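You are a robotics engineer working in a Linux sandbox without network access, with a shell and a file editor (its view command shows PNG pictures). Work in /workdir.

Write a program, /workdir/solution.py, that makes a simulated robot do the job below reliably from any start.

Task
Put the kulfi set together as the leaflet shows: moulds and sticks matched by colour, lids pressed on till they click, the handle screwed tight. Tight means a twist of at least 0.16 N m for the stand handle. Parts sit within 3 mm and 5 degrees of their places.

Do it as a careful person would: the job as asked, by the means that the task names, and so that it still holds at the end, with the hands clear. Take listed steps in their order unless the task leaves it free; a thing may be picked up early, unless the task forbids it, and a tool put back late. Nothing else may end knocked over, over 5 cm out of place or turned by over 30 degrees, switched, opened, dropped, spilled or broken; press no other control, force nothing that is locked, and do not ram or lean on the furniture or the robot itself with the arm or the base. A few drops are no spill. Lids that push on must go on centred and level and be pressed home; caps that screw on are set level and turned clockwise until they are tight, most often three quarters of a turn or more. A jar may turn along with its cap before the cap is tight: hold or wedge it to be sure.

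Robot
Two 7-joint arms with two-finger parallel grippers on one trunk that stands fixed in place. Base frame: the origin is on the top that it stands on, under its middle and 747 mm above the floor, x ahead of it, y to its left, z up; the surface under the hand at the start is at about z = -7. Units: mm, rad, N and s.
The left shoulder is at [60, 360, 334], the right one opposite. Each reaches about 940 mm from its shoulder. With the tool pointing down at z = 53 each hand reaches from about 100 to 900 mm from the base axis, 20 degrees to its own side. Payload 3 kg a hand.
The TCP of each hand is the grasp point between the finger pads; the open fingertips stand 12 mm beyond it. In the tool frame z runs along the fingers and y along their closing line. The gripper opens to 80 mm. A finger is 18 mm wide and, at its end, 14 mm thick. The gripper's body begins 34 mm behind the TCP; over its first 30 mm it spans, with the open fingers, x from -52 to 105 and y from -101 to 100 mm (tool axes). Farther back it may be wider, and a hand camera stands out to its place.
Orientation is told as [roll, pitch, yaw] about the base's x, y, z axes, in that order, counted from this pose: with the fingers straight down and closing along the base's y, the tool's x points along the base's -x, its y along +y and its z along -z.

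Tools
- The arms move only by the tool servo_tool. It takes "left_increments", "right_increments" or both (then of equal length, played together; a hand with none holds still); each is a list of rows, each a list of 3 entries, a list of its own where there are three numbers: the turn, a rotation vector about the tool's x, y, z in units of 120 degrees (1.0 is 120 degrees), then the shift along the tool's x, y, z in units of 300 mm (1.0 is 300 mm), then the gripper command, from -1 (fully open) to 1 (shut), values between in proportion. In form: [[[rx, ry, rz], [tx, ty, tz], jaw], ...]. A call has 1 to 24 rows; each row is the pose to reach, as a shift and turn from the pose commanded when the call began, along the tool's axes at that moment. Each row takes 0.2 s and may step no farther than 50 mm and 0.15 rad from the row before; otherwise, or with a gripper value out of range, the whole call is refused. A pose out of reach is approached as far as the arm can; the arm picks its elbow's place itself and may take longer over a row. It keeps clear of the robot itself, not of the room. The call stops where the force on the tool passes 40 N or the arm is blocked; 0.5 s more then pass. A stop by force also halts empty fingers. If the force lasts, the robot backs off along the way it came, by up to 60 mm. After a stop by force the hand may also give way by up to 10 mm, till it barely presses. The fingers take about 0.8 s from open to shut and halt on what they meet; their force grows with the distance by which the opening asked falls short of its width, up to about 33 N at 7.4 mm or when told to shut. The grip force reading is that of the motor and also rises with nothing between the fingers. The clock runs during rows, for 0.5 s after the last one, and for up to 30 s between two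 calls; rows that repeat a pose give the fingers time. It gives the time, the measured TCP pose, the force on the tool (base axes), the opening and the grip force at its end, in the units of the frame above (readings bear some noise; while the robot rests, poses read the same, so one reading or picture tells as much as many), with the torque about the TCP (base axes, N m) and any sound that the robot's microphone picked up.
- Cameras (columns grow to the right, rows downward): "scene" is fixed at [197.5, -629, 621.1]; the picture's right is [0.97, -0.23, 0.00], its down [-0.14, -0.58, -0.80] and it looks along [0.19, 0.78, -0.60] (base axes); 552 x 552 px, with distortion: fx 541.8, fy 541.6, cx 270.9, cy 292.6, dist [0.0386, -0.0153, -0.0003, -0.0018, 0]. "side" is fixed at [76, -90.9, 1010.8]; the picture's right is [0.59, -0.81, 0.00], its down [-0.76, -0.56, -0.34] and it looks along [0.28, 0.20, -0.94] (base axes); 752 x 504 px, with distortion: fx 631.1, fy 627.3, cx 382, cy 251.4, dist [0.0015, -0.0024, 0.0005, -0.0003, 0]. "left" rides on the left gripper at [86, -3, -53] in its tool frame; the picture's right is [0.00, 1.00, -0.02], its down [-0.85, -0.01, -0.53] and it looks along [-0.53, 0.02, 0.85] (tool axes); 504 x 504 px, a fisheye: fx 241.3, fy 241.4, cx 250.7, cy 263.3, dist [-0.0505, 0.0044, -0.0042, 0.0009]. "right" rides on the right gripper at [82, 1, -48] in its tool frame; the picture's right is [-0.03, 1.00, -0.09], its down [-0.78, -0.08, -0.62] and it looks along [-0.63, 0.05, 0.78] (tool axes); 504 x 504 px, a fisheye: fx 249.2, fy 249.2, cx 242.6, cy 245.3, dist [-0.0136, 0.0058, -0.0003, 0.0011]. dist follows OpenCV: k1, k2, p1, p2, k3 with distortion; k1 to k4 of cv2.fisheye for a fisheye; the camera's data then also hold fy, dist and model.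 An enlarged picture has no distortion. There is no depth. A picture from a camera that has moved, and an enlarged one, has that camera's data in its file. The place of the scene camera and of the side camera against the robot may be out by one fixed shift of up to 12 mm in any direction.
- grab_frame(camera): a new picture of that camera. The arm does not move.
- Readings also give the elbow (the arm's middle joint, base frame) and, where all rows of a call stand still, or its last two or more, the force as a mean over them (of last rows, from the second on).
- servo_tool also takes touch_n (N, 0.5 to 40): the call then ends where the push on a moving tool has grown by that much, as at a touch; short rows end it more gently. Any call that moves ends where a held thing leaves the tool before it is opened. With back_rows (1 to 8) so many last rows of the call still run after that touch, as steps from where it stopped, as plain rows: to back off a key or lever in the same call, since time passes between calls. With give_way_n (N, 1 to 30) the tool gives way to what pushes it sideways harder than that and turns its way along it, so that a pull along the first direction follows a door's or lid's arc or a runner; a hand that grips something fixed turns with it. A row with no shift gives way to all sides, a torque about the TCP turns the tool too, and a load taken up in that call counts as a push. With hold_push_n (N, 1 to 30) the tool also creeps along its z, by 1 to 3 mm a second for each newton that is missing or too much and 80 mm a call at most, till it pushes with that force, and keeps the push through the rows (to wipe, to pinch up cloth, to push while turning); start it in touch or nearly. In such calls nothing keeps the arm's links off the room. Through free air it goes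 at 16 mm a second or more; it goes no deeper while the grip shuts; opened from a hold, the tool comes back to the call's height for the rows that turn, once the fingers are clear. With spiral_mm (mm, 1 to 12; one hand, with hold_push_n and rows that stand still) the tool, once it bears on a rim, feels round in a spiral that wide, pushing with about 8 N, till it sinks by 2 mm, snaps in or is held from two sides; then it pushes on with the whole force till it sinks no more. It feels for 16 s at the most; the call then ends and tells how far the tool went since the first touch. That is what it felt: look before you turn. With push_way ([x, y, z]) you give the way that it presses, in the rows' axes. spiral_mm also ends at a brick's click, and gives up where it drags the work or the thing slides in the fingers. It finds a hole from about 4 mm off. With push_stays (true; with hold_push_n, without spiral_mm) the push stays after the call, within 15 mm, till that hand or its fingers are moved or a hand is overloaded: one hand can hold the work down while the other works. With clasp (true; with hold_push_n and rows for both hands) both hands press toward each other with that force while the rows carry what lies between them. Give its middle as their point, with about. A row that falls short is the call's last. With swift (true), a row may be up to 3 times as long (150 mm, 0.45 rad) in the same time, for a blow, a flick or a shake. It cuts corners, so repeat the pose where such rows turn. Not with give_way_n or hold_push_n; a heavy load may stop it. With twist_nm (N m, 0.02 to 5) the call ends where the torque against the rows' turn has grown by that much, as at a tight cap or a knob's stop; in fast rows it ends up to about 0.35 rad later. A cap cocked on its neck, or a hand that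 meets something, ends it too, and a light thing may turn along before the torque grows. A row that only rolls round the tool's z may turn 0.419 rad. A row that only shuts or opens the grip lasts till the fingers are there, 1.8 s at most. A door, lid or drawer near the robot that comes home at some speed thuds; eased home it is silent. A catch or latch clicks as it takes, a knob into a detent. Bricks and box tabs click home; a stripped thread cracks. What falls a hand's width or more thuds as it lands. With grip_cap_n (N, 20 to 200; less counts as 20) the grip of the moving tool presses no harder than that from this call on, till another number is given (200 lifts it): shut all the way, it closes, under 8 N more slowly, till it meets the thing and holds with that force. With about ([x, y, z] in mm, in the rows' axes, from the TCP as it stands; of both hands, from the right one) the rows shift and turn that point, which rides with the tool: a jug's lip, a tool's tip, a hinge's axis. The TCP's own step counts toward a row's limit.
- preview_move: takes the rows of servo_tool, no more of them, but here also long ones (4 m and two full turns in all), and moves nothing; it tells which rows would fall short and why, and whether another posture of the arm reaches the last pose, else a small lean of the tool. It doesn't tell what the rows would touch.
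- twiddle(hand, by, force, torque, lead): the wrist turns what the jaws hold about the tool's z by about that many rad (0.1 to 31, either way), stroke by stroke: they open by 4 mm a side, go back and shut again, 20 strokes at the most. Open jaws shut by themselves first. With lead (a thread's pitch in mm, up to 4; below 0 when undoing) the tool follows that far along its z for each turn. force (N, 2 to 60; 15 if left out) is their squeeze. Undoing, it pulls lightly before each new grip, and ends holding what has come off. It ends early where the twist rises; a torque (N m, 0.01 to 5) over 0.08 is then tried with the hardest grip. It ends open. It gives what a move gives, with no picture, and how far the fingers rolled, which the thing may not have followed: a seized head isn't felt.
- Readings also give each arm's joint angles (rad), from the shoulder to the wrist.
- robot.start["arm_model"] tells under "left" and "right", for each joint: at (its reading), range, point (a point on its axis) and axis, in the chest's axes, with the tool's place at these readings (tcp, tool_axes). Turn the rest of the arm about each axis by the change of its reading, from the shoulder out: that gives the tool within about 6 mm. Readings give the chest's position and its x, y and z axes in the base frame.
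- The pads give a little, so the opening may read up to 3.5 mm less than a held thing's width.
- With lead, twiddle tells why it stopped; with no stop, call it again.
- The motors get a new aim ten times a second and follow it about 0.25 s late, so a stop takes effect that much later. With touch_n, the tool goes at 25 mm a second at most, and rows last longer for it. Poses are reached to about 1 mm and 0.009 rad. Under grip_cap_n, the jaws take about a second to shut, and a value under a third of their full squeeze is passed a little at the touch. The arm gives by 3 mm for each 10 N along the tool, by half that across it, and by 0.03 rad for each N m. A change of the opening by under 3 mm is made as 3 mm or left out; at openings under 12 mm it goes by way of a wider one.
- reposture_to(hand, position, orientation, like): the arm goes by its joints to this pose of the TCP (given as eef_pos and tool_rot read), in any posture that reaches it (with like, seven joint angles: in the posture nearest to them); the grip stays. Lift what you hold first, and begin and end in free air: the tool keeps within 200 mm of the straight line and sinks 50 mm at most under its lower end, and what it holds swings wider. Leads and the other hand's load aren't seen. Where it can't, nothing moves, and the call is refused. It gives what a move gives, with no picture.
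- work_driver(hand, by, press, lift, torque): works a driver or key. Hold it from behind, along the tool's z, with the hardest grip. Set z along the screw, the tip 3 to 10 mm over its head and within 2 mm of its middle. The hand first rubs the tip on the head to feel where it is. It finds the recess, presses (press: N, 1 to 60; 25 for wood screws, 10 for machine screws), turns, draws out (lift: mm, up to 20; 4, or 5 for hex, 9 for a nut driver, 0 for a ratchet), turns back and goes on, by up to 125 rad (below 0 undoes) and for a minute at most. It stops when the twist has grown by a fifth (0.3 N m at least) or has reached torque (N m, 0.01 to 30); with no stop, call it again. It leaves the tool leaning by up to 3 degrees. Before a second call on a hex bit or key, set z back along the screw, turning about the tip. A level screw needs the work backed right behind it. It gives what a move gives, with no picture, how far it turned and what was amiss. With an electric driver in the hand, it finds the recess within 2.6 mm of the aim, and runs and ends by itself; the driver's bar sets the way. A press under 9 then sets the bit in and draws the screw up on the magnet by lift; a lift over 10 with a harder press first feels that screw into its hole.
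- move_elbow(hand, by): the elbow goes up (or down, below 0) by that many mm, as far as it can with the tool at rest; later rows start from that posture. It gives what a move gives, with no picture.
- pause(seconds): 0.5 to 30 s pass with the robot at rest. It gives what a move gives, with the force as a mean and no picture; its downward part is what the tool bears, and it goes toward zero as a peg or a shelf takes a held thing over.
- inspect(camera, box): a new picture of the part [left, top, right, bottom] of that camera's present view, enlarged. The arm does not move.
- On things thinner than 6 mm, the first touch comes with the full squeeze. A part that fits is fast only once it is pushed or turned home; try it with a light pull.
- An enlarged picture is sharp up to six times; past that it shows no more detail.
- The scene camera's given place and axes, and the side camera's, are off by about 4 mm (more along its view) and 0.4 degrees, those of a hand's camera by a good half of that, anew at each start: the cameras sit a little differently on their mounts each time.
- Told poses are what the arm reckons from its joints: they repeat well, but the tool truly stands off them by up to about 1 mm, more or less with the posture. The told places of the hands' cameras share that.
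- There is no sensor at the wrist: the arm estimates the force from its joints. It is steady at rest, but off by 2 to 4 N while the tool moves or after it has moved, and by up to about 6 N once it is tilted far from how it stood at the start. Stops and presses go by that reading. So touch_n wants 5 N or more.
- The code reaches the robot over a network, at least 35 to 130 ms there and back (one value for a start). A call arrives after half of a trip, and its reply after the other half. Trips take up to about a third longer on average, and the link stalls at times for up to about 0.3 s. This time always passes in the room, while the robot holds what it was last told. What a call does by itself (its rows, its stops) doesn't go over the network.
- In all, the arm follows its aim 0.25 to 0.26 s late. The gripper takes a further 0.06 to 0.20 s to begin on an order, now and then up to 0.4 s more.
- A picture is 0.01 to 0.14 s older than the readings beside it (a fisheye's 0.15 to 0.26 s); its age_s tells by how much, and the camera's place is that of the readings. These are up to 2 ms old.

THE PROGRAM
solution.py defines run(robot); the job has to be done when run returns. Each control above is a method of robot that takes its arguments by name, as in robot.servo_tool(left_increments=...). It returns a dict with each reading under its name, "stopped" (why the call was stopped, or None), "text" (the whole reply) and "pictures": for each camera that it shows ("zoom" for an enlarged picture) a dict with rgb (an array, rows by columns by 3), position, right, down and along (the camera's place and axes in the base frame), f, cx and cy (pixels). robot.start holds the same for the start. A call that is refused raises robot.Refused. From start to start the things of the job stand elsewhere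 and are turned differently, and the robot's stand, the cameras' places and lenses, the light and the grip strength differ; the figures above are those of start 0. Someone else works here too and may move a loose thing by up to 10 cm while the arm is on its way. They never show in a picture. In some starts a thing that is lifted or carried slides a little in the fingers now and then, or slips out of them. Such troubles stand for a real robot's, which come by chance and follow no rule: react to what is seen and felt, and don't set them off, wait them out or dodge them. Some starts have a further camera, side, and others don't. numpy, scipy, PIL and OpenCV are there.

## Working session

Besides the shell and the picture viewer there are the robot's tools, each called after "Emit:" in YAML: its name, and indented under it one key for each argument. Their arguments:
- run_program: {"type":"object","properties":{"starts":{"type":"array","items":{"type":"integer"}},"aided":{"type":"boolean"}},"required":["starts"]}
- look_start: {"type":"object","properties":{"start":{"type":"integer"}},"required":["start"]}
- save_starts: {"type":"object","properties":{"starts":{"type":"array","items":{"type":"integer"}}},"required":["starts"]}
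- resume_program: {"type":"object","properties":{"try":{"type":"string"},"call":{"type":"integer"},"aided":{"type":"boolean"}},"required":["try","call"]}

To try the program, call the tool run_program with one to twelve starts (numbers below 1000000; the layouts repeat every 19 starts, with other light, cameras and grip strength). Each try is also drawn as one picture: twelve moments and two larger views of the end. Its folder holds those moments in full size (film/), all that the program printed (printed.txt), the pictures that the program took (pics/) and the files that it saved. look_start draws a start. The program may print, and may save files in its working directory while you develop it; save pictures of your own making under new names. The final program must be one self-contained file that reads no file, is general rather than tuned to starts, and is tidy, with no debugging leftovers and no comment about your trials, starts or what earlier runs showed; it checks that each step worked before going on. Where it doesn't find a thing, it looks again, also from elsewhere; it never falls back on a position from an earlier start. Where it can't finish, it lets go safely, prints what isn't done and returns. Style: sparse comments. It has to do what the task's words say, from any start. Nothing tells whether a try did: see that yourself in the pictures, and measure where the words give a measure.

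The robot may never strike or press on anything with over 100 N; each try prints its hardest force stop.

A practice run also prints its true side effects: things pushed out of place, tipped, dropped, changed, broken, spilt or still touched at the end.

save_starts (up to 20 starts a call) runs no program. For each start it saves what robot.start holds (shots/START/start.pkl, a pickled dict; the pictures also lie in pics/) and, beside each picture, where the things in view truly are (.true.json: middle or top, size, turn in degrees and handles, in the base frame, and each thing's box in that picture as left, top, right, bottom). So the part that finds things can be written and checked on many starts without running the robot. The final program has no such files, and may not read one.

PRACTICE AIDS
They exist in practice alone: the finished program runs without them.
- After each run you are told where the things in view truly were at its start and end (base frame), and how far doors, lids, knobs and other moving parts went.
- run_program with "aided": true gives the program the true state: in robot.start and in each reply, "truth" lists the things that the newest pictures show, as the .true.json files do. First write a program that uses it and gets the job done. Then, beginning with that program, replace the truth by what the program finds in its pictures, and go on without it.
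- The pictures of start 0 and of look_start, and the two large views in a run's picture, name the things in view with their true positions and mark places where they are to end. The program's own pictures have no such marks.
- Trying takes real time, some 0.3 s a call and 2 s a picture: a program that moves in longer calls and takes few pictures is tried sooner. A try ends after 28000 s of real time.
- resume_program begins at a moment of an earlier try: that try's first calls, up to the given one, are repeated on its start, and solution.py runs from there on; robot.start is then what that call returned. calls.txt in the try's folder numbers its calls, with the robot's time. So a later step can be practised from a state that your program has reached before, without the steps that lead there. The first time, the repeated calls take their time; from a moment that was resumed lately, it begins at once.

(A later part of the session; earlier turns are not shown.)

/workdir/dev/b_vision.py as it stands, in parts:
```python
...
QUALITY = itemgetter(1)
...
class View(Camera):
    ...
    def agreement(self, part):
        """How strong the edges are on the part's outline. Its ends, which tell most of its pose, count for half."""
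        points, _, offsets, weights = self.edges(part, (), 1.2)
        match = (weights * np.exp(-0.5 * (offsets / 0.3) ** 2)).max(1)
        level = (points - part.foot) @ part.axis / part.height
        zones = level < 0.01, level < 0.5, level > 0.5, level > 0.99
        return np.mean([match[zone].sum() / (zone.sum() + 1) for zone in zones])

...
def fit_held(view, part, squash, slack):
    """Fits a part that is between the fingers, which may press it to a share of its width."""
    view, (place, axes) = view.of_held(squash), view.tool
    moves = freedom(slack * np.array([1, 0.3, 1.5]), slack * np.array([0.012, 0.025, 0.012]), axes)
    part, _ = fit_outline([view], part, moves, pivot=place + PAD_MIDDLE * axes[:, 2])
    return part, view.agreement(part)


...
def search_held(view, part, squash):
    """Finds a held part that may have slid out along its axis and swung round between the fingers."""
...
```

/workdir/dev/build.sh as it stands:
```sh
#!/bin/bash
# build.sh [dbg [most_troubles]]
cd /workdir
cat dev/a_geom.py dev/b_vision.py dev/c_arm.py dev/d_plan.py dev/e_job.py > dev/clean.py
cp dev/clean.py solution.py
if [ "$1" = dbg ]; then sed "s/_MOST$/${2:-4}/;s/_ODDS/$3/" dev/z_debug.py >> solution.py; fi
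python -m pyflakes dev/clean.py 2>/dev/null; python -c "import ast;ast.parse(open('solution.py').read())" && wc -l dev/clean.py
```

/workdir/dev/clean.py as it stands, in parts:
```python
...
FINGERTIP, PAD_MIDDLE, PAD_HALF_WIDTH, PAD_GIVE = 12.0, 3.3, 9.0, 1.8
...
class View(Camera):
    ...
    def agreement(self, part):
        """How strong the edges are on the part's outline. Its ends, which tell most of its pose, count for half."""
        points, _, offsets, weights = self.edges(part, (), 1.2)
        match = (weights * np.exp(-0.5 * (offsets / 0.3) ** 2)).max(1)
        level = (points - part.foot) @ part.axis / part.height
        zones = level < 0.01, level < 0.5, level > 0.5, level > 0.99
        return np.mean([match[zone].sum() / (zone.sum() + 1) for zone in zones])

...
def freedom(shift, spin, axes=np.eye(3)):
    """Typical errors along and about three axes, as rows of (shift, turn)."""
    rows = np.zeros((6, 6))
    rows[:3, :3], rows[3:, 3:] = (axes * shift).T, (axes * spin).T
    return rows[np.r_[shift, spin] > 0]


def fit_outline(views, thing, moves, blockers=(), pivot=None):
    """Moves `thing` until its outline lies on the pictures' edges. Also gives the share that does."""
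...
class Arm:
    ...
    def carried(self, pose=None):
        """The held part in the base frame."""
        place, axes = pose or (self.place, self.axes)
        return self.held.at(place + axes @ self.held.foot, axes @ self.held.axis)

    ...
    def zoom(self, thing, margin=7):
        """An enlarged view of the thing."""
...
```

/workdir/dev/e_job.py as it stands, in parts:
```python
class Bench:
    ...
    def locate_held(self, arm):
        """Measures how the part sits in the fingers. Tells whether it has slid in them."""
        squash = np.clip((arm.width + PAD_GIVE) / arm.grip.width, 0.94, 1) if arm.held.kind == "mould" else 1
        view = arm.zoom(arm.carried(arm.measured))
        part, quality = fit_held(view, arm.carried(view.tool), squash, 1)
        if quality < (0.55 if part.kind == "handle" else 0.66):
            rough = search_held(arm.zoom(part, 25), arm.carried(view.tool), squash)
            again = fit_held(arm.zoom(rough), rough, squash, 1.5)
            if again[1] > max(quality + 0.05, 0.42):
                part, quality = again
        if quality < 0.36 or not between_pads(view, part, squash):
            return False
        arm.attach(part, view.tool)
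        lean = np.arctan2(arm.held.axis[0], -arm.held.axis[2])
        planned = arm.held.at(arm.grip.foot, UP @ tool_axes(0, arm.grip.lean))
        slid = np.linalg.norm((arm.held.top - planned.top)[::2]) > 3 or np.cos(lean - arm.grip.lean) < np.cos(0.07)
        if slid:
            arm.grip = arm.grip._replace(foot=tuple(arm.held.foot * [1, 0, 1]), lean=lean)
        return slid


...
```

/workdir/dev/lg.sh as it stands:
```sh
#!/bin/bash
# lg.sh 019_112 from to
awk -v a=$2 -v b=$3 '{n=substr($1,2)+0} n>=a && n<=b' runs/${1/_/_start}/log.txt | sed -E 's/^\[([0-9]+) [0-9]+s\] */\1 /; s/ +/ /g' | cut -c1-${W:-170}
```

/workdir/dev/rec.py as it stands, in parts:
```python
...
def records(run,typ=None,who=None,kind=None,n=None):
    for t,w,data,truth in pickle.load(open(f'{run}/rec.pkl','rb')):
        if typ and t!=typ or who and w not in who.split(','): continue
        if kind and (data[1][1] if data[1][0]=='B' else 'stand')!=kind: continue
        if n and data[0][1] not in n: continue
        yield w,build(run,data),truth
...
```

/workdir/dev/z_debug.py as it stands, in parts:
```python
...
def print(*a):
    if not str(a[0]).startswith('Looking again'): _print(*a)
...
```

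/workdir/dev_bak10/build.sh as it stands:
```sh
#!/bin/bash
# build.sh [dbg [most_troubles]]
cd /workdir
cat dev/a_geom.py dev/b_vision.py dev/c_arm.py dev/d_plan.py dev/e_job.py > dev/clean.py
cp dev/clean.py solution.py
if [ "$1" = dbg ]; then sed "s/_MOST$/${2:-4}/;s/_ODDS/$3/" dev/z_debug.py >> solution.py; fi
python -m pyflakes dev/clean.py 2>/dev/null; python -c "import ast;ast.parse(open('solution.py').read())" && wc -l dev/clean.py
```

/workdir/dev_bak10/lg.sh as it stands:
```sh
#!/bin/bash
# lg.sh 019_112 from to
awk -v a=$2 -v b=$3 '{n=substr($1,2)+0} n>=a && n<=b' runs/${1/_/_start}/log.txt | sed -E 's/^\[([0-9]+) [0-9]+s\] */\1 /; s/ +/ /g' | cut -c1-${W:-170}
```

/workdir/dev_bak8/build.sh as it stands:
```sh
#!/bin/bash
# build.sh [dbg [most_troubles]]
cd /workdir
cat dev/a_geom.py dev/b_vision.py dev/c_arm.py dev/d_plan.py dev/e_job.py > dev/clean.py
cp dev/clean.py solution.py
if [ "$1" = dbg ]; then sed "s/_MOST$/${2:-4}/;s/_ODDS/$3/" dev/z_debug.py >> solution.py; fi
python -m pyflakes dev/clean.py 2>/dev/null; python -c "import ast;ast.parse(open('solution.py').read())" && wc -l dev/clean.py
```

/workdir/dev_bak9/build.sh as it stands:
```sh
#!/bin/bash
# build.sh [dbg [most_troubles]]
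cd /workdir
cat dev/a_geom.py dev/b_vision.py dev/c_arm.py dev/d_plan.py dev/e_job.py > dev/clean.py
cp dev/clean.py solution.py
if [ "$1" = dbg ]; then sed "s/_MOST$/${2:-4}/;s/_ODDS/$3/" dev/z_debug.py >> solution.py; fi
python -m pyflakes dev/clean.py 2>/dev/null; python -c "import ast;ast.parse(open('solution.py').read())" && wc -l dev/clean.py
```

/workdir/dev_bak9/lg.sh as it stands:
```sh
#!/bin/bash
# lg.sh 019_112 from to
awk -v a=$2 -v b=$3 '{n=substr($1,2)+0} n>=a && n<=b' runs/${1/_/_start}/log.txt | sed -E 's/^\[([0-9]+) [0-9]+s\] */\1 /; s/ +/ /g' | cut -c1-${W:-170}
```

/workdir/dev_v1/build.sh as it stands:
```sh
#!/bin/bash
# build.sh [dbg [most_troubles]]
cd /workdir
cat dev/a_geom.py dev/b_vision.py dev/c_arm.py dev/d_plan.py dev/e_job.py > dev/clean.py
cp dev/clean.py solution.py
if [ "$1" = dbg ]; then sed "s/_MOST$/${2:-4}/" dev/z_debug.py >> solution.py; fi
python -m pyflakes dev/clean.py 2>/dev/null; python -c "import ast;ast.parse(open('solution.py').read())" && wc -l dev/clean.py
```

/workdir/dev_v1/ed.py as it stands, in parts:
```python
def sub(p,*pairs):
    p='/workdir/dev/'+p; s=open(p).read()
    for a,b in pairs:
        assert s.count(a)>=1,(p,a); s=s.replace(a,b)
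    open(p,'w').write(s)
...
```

View /workdir/my/a.png

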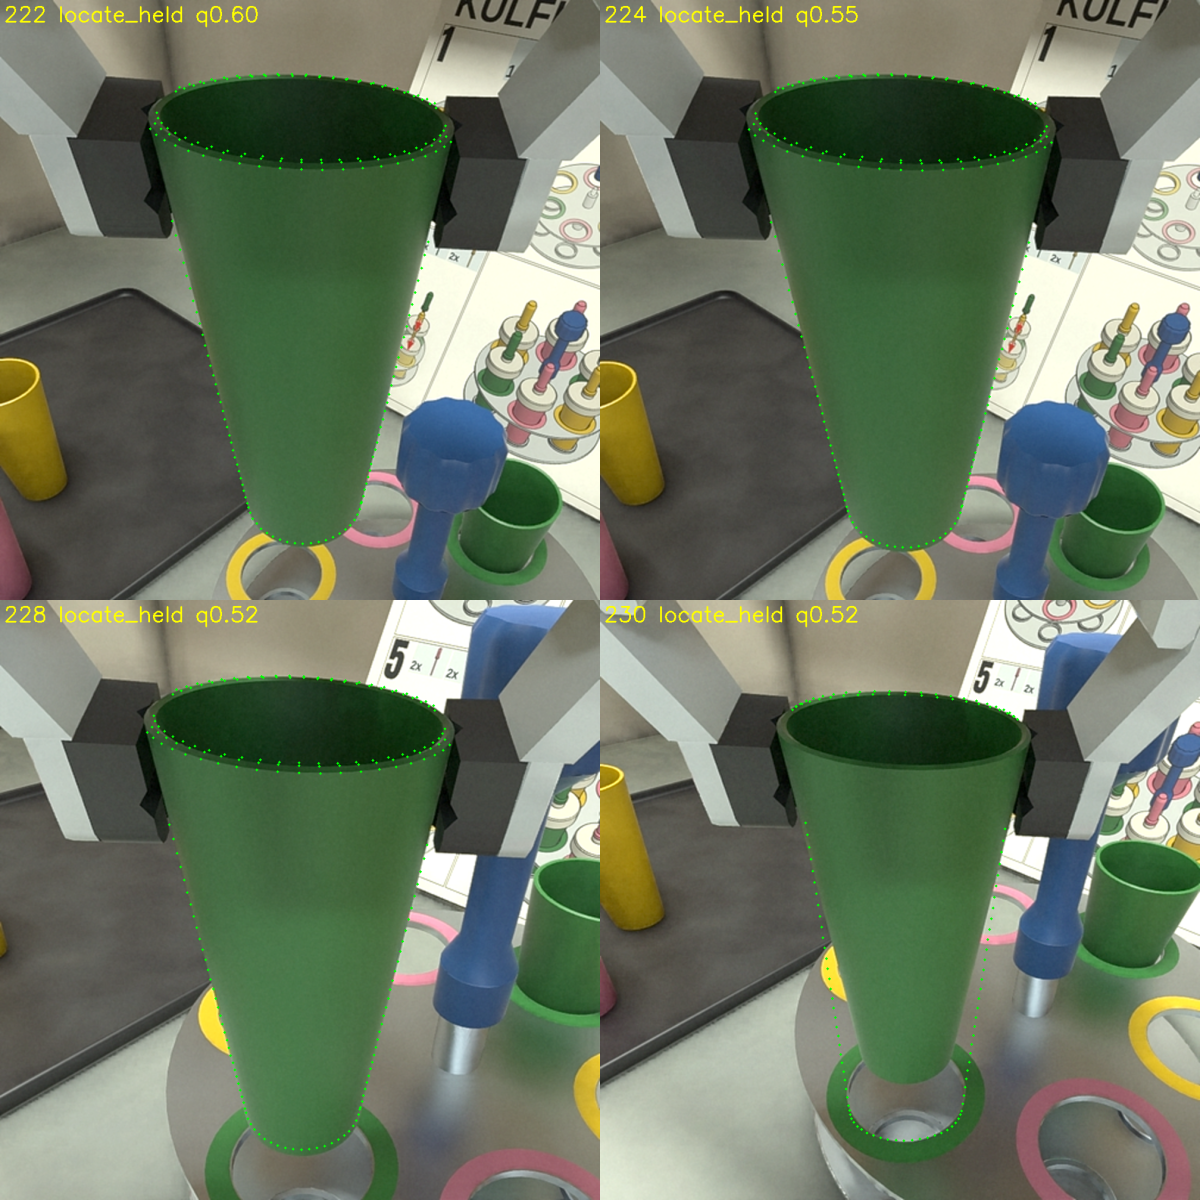

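```bash
cd /workdir; cat > dev/sq.py <<'EOF'
import sys; sys.path.insert(0,'/workdir/dev')
from rec import *
import re
out=[]
def warped(v0,sy,sx):
    place,axes=v0.tool
    warp=axes@np.diag([sx,sy,1])@axes.T
    v=copy.copy(v0); v.position=place+np.linalg.solve(warp,v0.position-place); v.axes=warp@v0.axes; v.opening=v0.opening/sy; v.colour_blind=True
    return v
def cases(pattern):
  for run in sorted(glob.glob(pattern)):
    last=-9
    for w,(v,thing,moves,bl,piv,o,q),truth in records(run,'fit','locate_held','mould'):
        if v.n-last<12: continue
        last=v.n
        place,axes=v.tool
        s=np.linalg.det(v.axes); warp=np.eye(3)-(1-s)*np.outer(axes[:,1],axes[:,1])
        v.position=place+warp@(v.position-place); v.axes=np.linalg.solve(warp,v.axes); v.opening*=s
        T=[t for t in truth or [] if t['name'].endswith('mould')]
        if not T: continue
        t=min(T,key=lambda t:np.linalg.norm(np.array(t['centre'])-o.centre))
        if np.linalg.norm(o.centre-t['centre'])>8: continue
        yield run,v,thing,o,s,np.array(t['centre'])
if __name__=='__main__':
  for run,v,thing,o,s,c in cases(sys.argv[1]):
        place,axes=v.tool
        moves=freedom(np.array([1,.3,1.5]),np.array([.012,.025,.012]),axes)
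        row=[]
        for mode in (0,1):
            res=[]
            for sy in (1,.98,.96,.94,.92):
                vv=warped(v,sy,1+mode*(1-sy)); p,_=fit_outline([vv],thing,moves,pivot=place+PAD_MIDDLE*axes[:,2])
                res.append((vv.agreement(p),sy,(p.centre-c)@axes[:,0]))
            row.append('q%.2f s%.2f e%+.1f'%max(res))
        vv=warped(v,s,1)
        print(run[5:8]+run[14:],v.n,o.colour[0],f'lean{np.degrees(np.arcsin(o.axis@axes[:,0])):4.0f} w{v.opening:.1f} now q{vv.agreement(o):.2f} s{s:.3f} e{(o.centre-c)@axes[:,0]:+.1f} |',' | '.join(row),flush=True)
EOF
python dev/sq.py 'runs/035_start18[0-3]' & python dev/sq.py 'runs/035_start17[5-8]' > /tmp/o2; wait; cat /tmp/o2
```

```text
035180 181 p lean  12 w41.8 now q0.66 s0.969 e-1.4 | q0.69 s0.98 e-1.9 | q0.68 s0.98 e-2.0
035180 218 g lean  12 w41.2 now q0.64 s0.956 e-0.4 | q0.69 s0.98 e-1.0 | q0.68 s0.98 e-1.2
035180 255 y lean  12 w41.5 now q0.65 s0.962 e+0.1 | q0.73 s0.98 e-0.8 | q0.72 s0.98 e-0.9
035180 296 p lean -24 w42.0 now q0.70 s0.973 e-1.1 | q0.73 s0.98 e-1.3 | q0.70 s1.00 e-1.5
035180 333 y lean  36 w42.0 now q0.77 s0.973 e-1.0 | q0.76 s0.98 e-1.2 | q0.77 s0.98 e-1.2
035180 367 g lean  48 w42.2 now q0.60 s0.978 e-0.2 | q0.60 s0.96 e+0.5 | q0.60 s0.98 e-0.3
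035180 381 g lean  45 w42.2 now q0.40 s0.978 e+2.3 | q0.67 s0.92 e+7.1 | q0.44 s0.98 e-0.1
035180 398 g lean  40 w42.2 now q0.38 s0.978 e+6.4 | q0.44 s0.94 e+5.9 | q0.41 s0.92 e+6.7
035180 414 g lean  43 w42.2 now q0.55 s0.978 e+4.6 | q0.58 s0.94 e+5.0 | q0.59 s0.96 e+4.6
035180 429 g lean  45 w42.2 now q0.39 s0.978 e+1.3 | q0.52 s0.94 e+4.0 | q0.50 s0.96 e+3.1
035180 460 g lean  46 w41.8 now q0.59 s0.969 e-0.2 | q0.58 s0.98 e-0.6 | q0.58 s0.98 e-0.7
035181 224 p lean  12 w45.9 now q0.70 s1.000 e-0.0 | q0.70 s1.00 e-0.0 | q0.70 s1.00 e-0.0
035181 259 g lean  12 w45.9 now q0.66 s1.000 e-0.2 | q0.66 s1.00 e-0.2 | q0.66 s1.00 e-0.2
035181 296 p lean  36 w45.9 now q0.72 s1.000 e-0.5 | q0.72 s1.00 e-0.5 | q0.72 s1.00 e-0.5
035181 330 y lean  48 w45.9 now q0.57 s1.000 e-0.8 | q0.57 s1.00 e-0.8 | q0.57 s1.00 e-0.8
035181 367 y lean  48 w45.9 now q0.61 s1.000 e-0.1 | q0.61 s1.00 e-0.1 | q0.61 s1.00 e-0.1
035181 406 g lean  36 w45.9 now q0.75 s1.000 e-0.3 | q0.75 s1.00 e-0.3 | q0.75 s1.00 e-0.3
035181 442 g lean   0 w46.6 now q0.73 s1.000 e-0.7 | q0.73 s1.00 e-0.7 | q0.73 s1.00 e-0.7
035182 179 g lean  12 w41.7 now q0.58 s0.950 e-0.2 | q0.59 s0.96 e-0.7 | q0.58 s0.98 e-1.5
035182 222 g lean -12 w43.7 now q0.60 s0.994 e-2.8 | q0.75 s0.98 e-2.1 | q0.77 s0.98 e-2.7
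035182 236 g lean -11 w43.7 now q0.51 s0.994 e-3.7 | q0.66 s0.96 e-1.6 | q0.67 s0.98 e-2.8
035182 294 g lean -11 w43.7 now q0.56 s0.994 e-4.0 | q0.74 s0.96 e-1.7 | q0.78 s0.98 e-2.9
035182 336 p lean  36 w42.1 now q0.74 s0.959 e-0.6 | q0.74 s0.96 e-0.7 | q0.73 s0.96 e-0.9
035182 369 y lean  24 w42.5 now q0.75 s0.967 e-1.2 | q0.76 s0.96 e-0.9 | q0.74 s0.98 e-1.6
035182 409 p lean -12 w42.9 now q0.76 s0.976 e-1.4 | q0.75 s0.98 e-1.6 | q0.77 s0.98 e-2.0
035182 447 y lean  50 w42.1 now q0.47 s0.959 e-1.1 | q0.47 s0.94 e+1.1 | q0.47 s0.96 e+0.2
035183 188 g lean  12 w37.5 now q0.71 s0.958 e-1.6 | q0.72 s0.96 e-1.7 | q0.71 s0.98 e-2.5
035183 222 y lean  12 w37.5 now q0.79 s0.958 e-0.9 | q0.79 s0.96 e-1.0 | q0.77 s0.98 e-1.8
035183 256 y lean  12 w37.5 now q0.81 s0.958 e-0.5 | q0.81 s0.96 e-0.5 | q0.80 s0.98 e-1.4
035183 289 p lean  12 w37.5 now q0.77 s0.958 e-1.2 | q0.77 s0.96 e-1.3 | q0.75 s0.98 e-2.1
035183 326 p lean  36 w37.0 now q0.74 s0.946 e-0.3 | q0.74 s0.96 e-0.8 | q0.74 s0.96 e-0.9
035183 359 g lean   1 w36.7 now q0.72 s0.940 e-1.1 | q0.79 s0.96 e-1.8 | q0.78 s0.98 e-2.8
035175 181 p lean  12 w38.8 now q0.55 s0.940 e+0.8 | q0.71 s0.96 e-0.3 | q0.71 s0.98 e-1.2
035175 217 y lean  11 w39.2 now q0.57 s0.948 e+0.7 | q0.71 s0.96 e-0.1 | q0.72 s0.98 e-1.1
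035175 256 p lean  36 w38.8 now q0.69 s0.940 e+0.3 | q0.70 s0.96 e-0.4 | q0.69 s0.96 e-0.5
035175 290 y lean  36 w38.8 now q0.74 s0.940 e-0.5 | q0.76 s0.96 e-1.2 | q0.76 s0.96 e-1.3
035175 323 g lean  36 w38.8 now q0.70 s0.940 e+0.3 | q0.73 s0.96 e-0.3 | q0.71 s0.96 e-0.4
035175 356 g lean  36 w38.8 now q0.70 s0.940 e+0.5 | q0.71 s0.96 e-0.1 | q0.68 s0.98 e-0.8
035176 184 y lean  12 w38.3 now q0.74 s0.954 e-0.5 | q0.76 s0.96 e-0.7 | q0.74 s0.98 e-1.5
035176 221 g lean  24 w38.5 now q0.68 s0.959 e-0.5 | q0.68 s0.96 e-0.5 | q0.67 s0.96 e-0.5
035176 260 p lean -12 w38.0 now q0.62 s0.947 e-0.5 | q0.76 s0.96 e-1.2 | q0.78 s0.98 e-2.4
035176 302 g lean  36 w38.1 now q0.75 s0.949 e-0.0 | q0.75 s0.96 e-0.4 | q0.74 s0.96 e-0.5
035176 337 y lean  36 w38.4 now q0.77 s0.956 e-0.9 | q0.77 s0.96 e-1.0 | q0.76 s0.96 e-1.1
035176 376 p lean -47 w38.3 now q0.79 s0.954 e-2.0 | q0.79 s0.96 e-2.1 | q0.75 s0.98 e-3.4
035177 183 y lean  12 w45.4 now q0.74 s1.000 e-0.3 | q0.74 s1.00 e-0.3 | q0.74 s1.00 e-0.3
035177 220 p lean -12 w45.4 now q0.64 s1.000 e-0.5 | q0.64 s1.00 e-0.5 | q0.64 s1.00 e-0.5
035177 260 g lean  12 w46.2 now q0.73 s1.000 e-0.2 | q0.73 s1.00 e-0.2 | q0.73 s1.00 e-0.2
035177 299 p lean -24 w45.4 now q0.61 s1.000 e-0.7 | q0.61 s1.00 e-0.7 | q0.61 s1.00 e-0.7
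035177 340 y lean  36 w45.4 now q0.77 s1.000 e-0.4 | q0.77 s1.00 e-0.4 | q0.77 s1.00 e-0.4
035177 373 g lean  48 w45.4 now q0.64 s1.000 e-1.1 | q0.64 s1.00 e-1.1 | q0.64 s1.00 e-1.1
035178 190 p lean  11 w42.5 now q0.69 s0.964 e-0.2 | q0.71 s0.98 e-0.8 | q0.71 s0.98 e-1.0
035178 225 g lean  12 w42.6 now q0.70 s0.967 e-0.5 | q0.72 s0.98 e-1.0 | q0.72 s0.98 e-1.2
035178 259 y lean  12 w42.6 now q0.72 s0.967 e-1.1 | q0.71 s0.96 e-0.7 | q0.72 s0.98 e-1.8
035178 292 g lean  36 w42.4 now q0.73 s0.962 e-0.5 | q0.73 s0.96 e-0.5 | q0.73 s0.98 e-1.1
035178 326 p lean  36 w42.5 now q0.74 s0.964 e-0.8 | q0.74 s0.96 e-0.7 | q0.72 s0.96 e-0.8
035178 360 y lean -24 w42.6 now q0.75 s0.967 e-1.7 | q0.80 s0.98 e-1.8 | q0.75 s1.00 e-2.1
```

```bash
cd /workdir && dev/lg.sh 035_180 345 480 | grep -v locate_stand | cut -c1-150;  python dev/rec.py runs/035_start180 367,369,373,375,381,383 3 420
```

```text
345 fit locate yellow mould q0.99 d[ 0.3 1. -0.3] tilt0.2/0.2 err[ 0.9 0.7 -0.4] tt0
345 fit locate yellow mould q0.99 d[ 0. 0. -0.] tilt0.0/0.2 err[ 0.9 0.7 -0.4] tt0
345 BOOK yellow mould home [ 0.4 1.1 -0.3] tilt0.2 err[ 0.9 0.7 -0.4] tt0
345 PLAN green mould [272.2 498. 3.5] az1.00 left lean48 w45.0 cost6.6/0.8 cpu0
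352 fit locate green mould q0.97 d[ 0.2 -0.3 -2.1] tilt0.2/0.2 err[ 0.4 -0.3 -1.1] tt0
352 fit locate green mould q0.98 d[ 0. 0. -0.] tilt0.0/0.2 err[ 0.4 -0.3 -1.1] tt0
356 fit locate green mould q0.96 d[-0.1 0.2 0.2] tilt0.0/0.2 err[ 0.3 -0.1 -0.8] tt0
356 fit locate green mould q0.96 d[-0. 0. 0.] tilt0.0/0.2 err[ 0.3 -0.1 -0.8] tt0
358 feel 8 free left over [ 0.2 -0. 0. ] F [-0.6 3.2 2. ]
359 width 42.2 q [-0.14, 0.23, -0.4, 2.6, 0.06, 1.16, -0.1]
367 fit locate_held green mould q0.60 d[0.3 0.2 0. ] tilt0.1/0.5 err[ 0.7 0.4 -0.9] tt0
369 fit locate_held green mould q0.70 d[ 0.1 -0.1 0.1] tilt0.3/6.6 err[4.2 3.3 1.5] tt0
375 fit locate_held green mould q0.58 d[-0.3 -0.6 -0. ] tilt0.9/1.3 err[4.2 2.6 1.1] tt6
377 fit locate_held green mould q0.54 d[ 0. -0. 0.] tilt0.0/5.9 err[ 0.8 0.1 -0.8] tt6
377 SEAT green mould 2 q [0.76, -0.66, 0.19, 2.91, -0.64, 1.18, -0.98]
381 fit locate_held green mould q0.40 d[-1. -1.1 -0.4] tilt2.0/1.8 err[2.4 2. 0.1] tt5
383 fit locate_held green mould q0.61 d[-0.6 0.2 -0.1] tilt1.2/2.7 err[4.3 5. 1.4] tt5
387 feel 6 touch left over [ 0.8 0.9 53.6] F [-0.8 -1.5 1.7]
390 fit locate_held green mould q0.52 d[-1.1 -1.3 -0.2] tilt2.1/1.9 err[4.1 3. 1.1] tt8
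392 fit locate_held green mould q0.60 d[-0.4 -0. 1. ] tilt0.4/5.3 err[7.3 6.3 2.6] tt8
398 fit locate_held green mould q0.38 d[ 1.4 -2.2 -0.3] tilt4.5/4.6 err[-1.1 6.7 2.1] tt12
400 fit locate_held green mould q0.50 d[ 0.1 -0. 0. ] tilt0.1/12.5 err[ 0.7 -0.1 -0.2] tt12
406 fit locate_held green mould q0.59 d[-0.1 -0.7 0.2] tilt1.0/0.9 err[ 0.2 0.2 -0.6] tt1
408 fit locate_held green mould q0.66 d[-0. 0.1 0.2] tilt0.1/8.2 err[4.4 3.6 2.3] tt1
414 fit locate_held green mould q0.55 d[-1. -1.2 -0.1] tilt2.4/2.4 err[4.3 2.5 1.6] tt7
416 fit locate_held green mould q0.51 d[ 0. -0. 0.] tilt0.0/6.9 err[ 0.8 0.2 -0.5] tt7
416 SEAT green mould 2 q [0.78, -0.67, 0.16, 2.92, -0.64, 1.17, -1.0]
420 fit locate_held green mould q0.57 d[-0.5 -0.6 -0.4] tilt0.9/1.1 err[3.1 1.9 0.7] tt5
422 fit locate_held green mould q0.61 d[-0. 0. -0.1] tilt0.1/4.2 err[6.1 4.3 2. ] tt5
426 feel 6 touch left over [ 0.3 0. 48.9] F [ 1.1 -0.6 -0.9]
429 fit locate_held green mould q0.39 d[-1. -0.8 -0.1] tilt1.9/1.8 err[ 2.7 -0.3 0.4] tt5
431 fit locate_held green mould q0.60 d[-0.1 -0.1 -0.1] tilt0.2/4.7 err[6.3 2.7 2. ] tt5
435 feel 6 touch left over [ 0.6 -0.5 54.1] F [-0.9 -1.6 -1.7]
438 fit locate_held green mould q0.43 d[-1. -0.8 0.1] tilt2.3/1.8 err[6. 2.1 0.9] tt9
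440 fit locate_held green mould q0.55 d[-0.5 0.1 1.2] tilt0.9/5.7 err[9.6 5.5 2.9] tt9
446 fit locate_held green mould q0.37 d[ 0.8 -1.9 -0.7] tilt3.2/4.2 err[-0.8 7.9 1.9] tt13
448 fit locate_held green mould q0.49 d[ 0.1 0. -0.1] tilt0.1/13.6 err[ 0.3 -1. -0.8] tt13
454 fit locate_held green mould q0.57 d[1. 1.8 0.4] tilt1.4/3.2 err[ 0.9 0.5 -0.4] tt3
456 fit locate_held green mould q0.57 d[ 0. -0. 0.] tilt0.0/3.2 err[ 0.9 0.5 -0.4] tt3
456 SEAT green mould 2 q [0.77, -0.62, 0.23, 2.9, -0.7, 1.23, -0.91]
460 fit locate_held green mould q0.59 d[-0.1 0.1 0.1] tilt0.1/0.4 err[ 0.8 -0.2 -0.6] tt1
462 fit locate_held green mould q0.58 d[0. 0.1 0. ] tilt0.0/0.4 err[ 0.8 -0.2 -0.6] tt1
465 feel 6 touch left over [ 0.5 -0.4 7.1] F [ 0.5 -2.5 -2. ]
470 fit locate green mould q0.98 d[-0.6 0.3 -0.4] tilt0.3/0.3 err[ 0.3 0.6 -0.5] tt0
470 fit locate green mould q0.97 d[-0. -0. -0.] tilt0.0/0.2 err[ 0.3 0.6 -0.5] tt0
470 BOOK green mould home [-0.4 0.3 -0.4] tilt0.3 err[ 0.3 0.6 -0.5] tt0
470 PLAN white lid [241.5 -5.6 3.5] az1.00 right lean0 w15.2 cost0.4/0.0 cpu5
478 !! reposture_to [[-0.112, -0.426, -0.628, 2.517, -0.295, 0.998, -0.532], [0.26, -0.389, 0.007, 2.512, 0.002, 1.018, 0.267], [362.7, 651.5, 299.8],
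```

View /workdir/my/a.png

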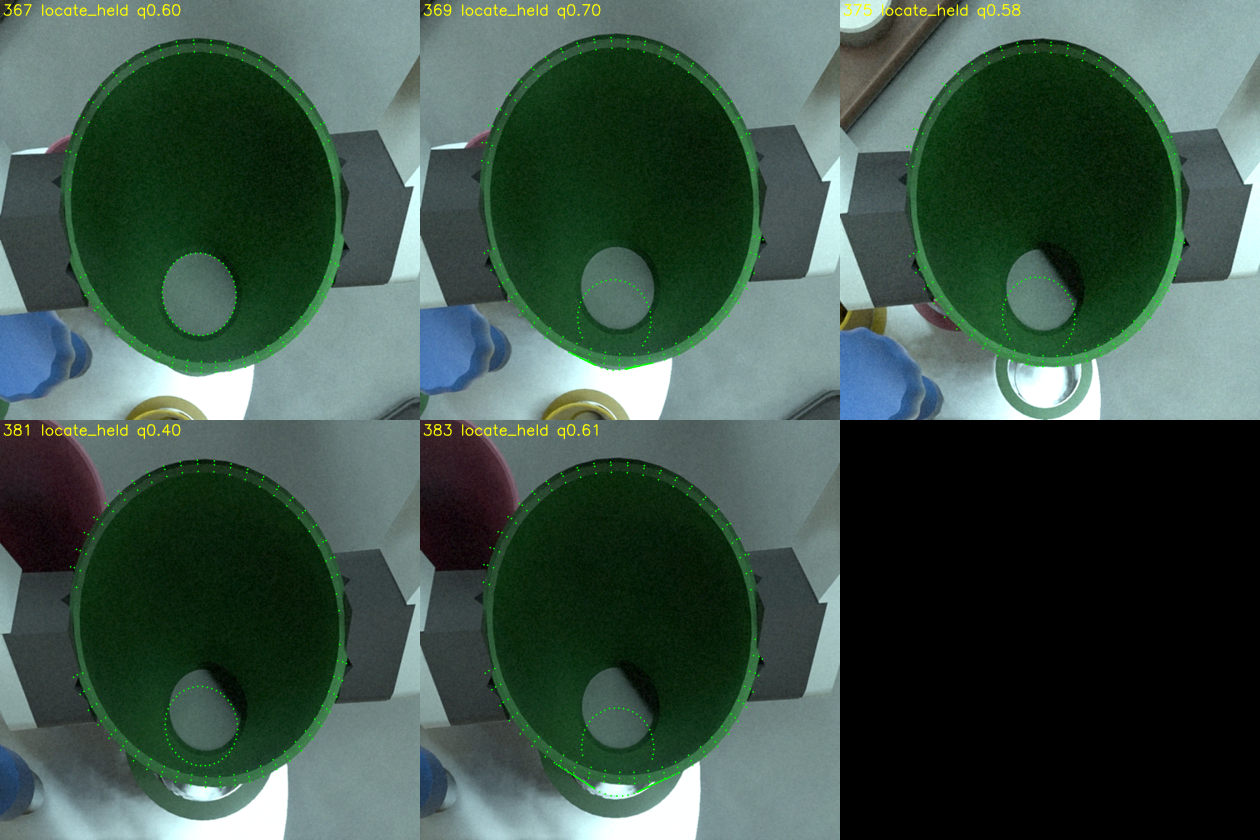

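```bash
cd /workdir && cat > /tmp/w.py <<'EOF'
import sys; sys.path.insert(0,'/workdir/dev')
from ed import sub
sub('b_vision.py',("zones = level < 0.01,","zones = level < 0.02,"))
sub('e_job.py',("""        squash = np.clip((arm.width + PAD_GIVE) / arm.grip.width, 0.94, 1) if arm.held.kind == "mould" else 1
        view = arm.zoom(arm.carried(arm.measured))
        part, quality = fit_held(view, arm.carried(view.tool), squash, 1)
""","""        pressed = np.clip((arm.width + PAD_GIVE) / arm.grip.width, 0.955, 1)
        view = arm.zoom(arm.carried(arm.measured))
        part, quality, squash = max(((*fit_held(view, arm.carried(view.tool), share, 1), share)
                                     for share in ((pressed, pressed - 0.025) if arm.held.kind == "mould" else (1,))),
                                    key=QUALITY)
"""))
EOF
python /tmp/w.py; dev/build.sh dbg 16; cat > dev/sq2.py <<'EOF'
from sq import *
for run,v,thing,o,s,c in cases(sys.argv[1]):
    place,axes=v.tool
    pressed=max(s,.955)
    part,q,sq=max(((*fit_held(v,thing,sh,1),sh) for sh in (pressed,pressed-.025)),key=QUALITY)
    extra=''
    if q<.66:
        r=search_held(v,thing,sq); p2,q2=fit_held(v,r,sq,1.5); extra=f'search q{q2:.2f} e{(p2.centre-c)@axes[:,0]:+.1f}'
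        if q2>max(q+.05,.42): part,q=p2,q2; extra+=' TAKEN'
    print(run[5:8]+run[14:],v.n,o.colour[0],f'{np.degrees(np.arcsin(o.axis@axes[:,0])):4.0f} {warped(v,s,1).agreement(o):.2f} {(o.centre-c)@axes[:,0]:+.1f} {q:.2f} {(part.centre-c)@axes[:,0]:+.1f} {sq-s:+.3f}',extra,flush=True)
EOF
python dev/sq2.py 'runs/035_*' > /tmp/o1 & python dev/sq2.py 'runs/032_*' > /tmp/o2; wait; cat /tmp/o1 /tmp/o2 | awk '{n++; a+=$6*$6; b+=$8*$8; q+=$5; r+=$7; if ($6*$6>4 || $8*$8>4 || $7<0.62) print} END {print n, sqrt(a/n), sqrt(b/n), q/n, r/n}'
```

```text
2026 dev/clean.py
035177 299 p  -24 0.61 -0.7 0.61 -0.7 +0.000 search q0.62 e-0.9
035179 220 g   12 0.61 -1.5 0.61 -1.5 +0.000 search q0.60 e-1.6
035179 256 p   11 0.58 +0.4 0.60 +0.2 +0.005 search q0.60 e+0.1
035180 381 g   45 0.47 +2.3 0.69 +0.4 -0.025 search q0.69 e+0.4 TAKEN
035180 398 g   40 0.40 +6.4 0.65 +0.5 -0.025 search q0.65 e+0.5 TAKEN
035180 414 g   43 0.49 +4.6 0.64 +0.2 +0.000 search q0.64 e+0.2 TAKEN
035182 179 g   12 0.58 -0.2 0.59 -0.5 +0.005 search q0.59 e-0.4
035182 222 g  -12 0.60 -2.8 0.76 -1.7 -0.025 
035182 236 g  -11 0.51 -3.7 0.67 -1.9 -0.025 
035182 294 g  -11 0.56 -4.0 0.76 -2.0 -0.025 
035182 447 y   50 0.52 -1.1 0.52 -1.1 +0.000 search q0.54 e+0.5
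121 1.22181 0.88238 0.690744 0.713719
```

```bash
cd /workdir; diff final_v1.py dev/clean.py; ls runs | tail -3; pgrep -af python | head
```

```text
51a52,55
> class Refusal(Trouble):
>     """The robot declined a call, and nothing moved."""
> 
> 
434c438
<         zones = level < 0.01, level < 0.5, level > 0.5, level > 0.99
---
>         zones = level < 0.02, level < 0.5, level > 0.5, level > 0.99
858c862
<             raise Trouble(f"{control} was refused: {refusal}") from refusal
---
>             raise Refusal(f"{control} was refused: {refusal}") from refusal
1064c1068
<     HALF_WIDTH, CEILING, WRIST = 590, 345, 78
---
>     HALF_WIDTH, DEPTH, CEILING, WRIST = 590, 660, 345, 78
1102c1106
<         """Whether each set of points keeps off the robot's columns and the sides of the work area."""
---
>         """Whether each set of points keeps off the robot's columns and the walls."""
1104c1108,1113
<         return np.all(clear, axis=0) & (np.abs(points[..., 1] - self.middle[1]).max(-1) < self.HALF_WIDTH)
---
>         return np.all(clear, axis=0) & (self.leeway(points) > 0)
> 
>     def leeway(self, points):
>         """How far each set of points keeps within the sides and the back of the room that the arms may use."""
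>         aside = np.abs(points[..., 1] - self.middle[1]).max(-1)
>         return np.minimum(self.HALF_WIDTH - aside, self.DEPTH - points[..., 0].max(-1))
1164,1165c1173
<             aside = relief.HALF_WIDTH - 50 - np.abs(balls[..., 1] - relief.middle[1]).max(1)
<             ease = np.min([ease, relief.wrist_room(balls) / 15, aside / 20], axis=0)
---
>             ease = np.min([ease, relief.wrist_room(balls) / 15, (relief.leeway(balls) - 50) / 20], axis=0)
1319c1327,1331
<         places, turns = arm.chain.forward(arm.joints + np.outer(shares, change))[:2]
---
>         joints = arm.joints + np.outer(shares, change)
>         places, turns = arm.chain.forward(joints)[:2]
>         front = np.maximum(places[:, 0] + (turns[:, 0] @ points.T).max(1),
>                            arm.chain.wrist_points(joints)[..., 0].max(1) + relief.WRIST - 20)
>         places[:, 0] -= np.maximum(front - max(relief.DEPTH, front[0], front[-1]), 0)
1333,1335c1345,1349
<         if arm.twist() > (0.9 if arm.held else 0.6):
<             self.travel(arm, np.array([460, 250 * arm.outward, 320.0]), TOOL_DOWN)
<             arm.untwist()
---
>         for ahead, aside in ((460, 250), (500, 130), (480, 10)):
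>             if arm.twist() > (0.7 if arm.held else 0.6):
>                 self.travel(arm, np.array([ahead, aside * arm.outward, 320.0]), TOOL_DOWN)
>                 with suppress(Refusal):
>                     arm.untwist()
1527c1541
<         squash = np.clip((arm.width + PAD_GIVE) / arm.grip.width, 0.94, 1) if arm.held.kind == "mould" else 1
---
>         pressed = np.clip((arm.width + PAD_GIVE) / arm.grip.width, 0.955, 1)
1529c1543,1545
<         part, quality = fit_held(view, arm.carried(view.tool), squash, 1)
---
>         part, quality, squash = max(((*fit_held(view, arm.carried(view.tool), share, 1), share)
>                                      for share in ((pressed, pressed - 0.025) if arm.held.kind == "mould" else (1,))),
>                                     key=QUALITY)
035_start182
035_start183
035_start187
```

```bash
cd /workdir && dev/build.sh && cp solution.py final_v2.py && awk 'length>120' solution.py; grep -nE "open\(|pickle|truth|_log|TODO" solution.py
```

```text
2026 dev/clean.py
```

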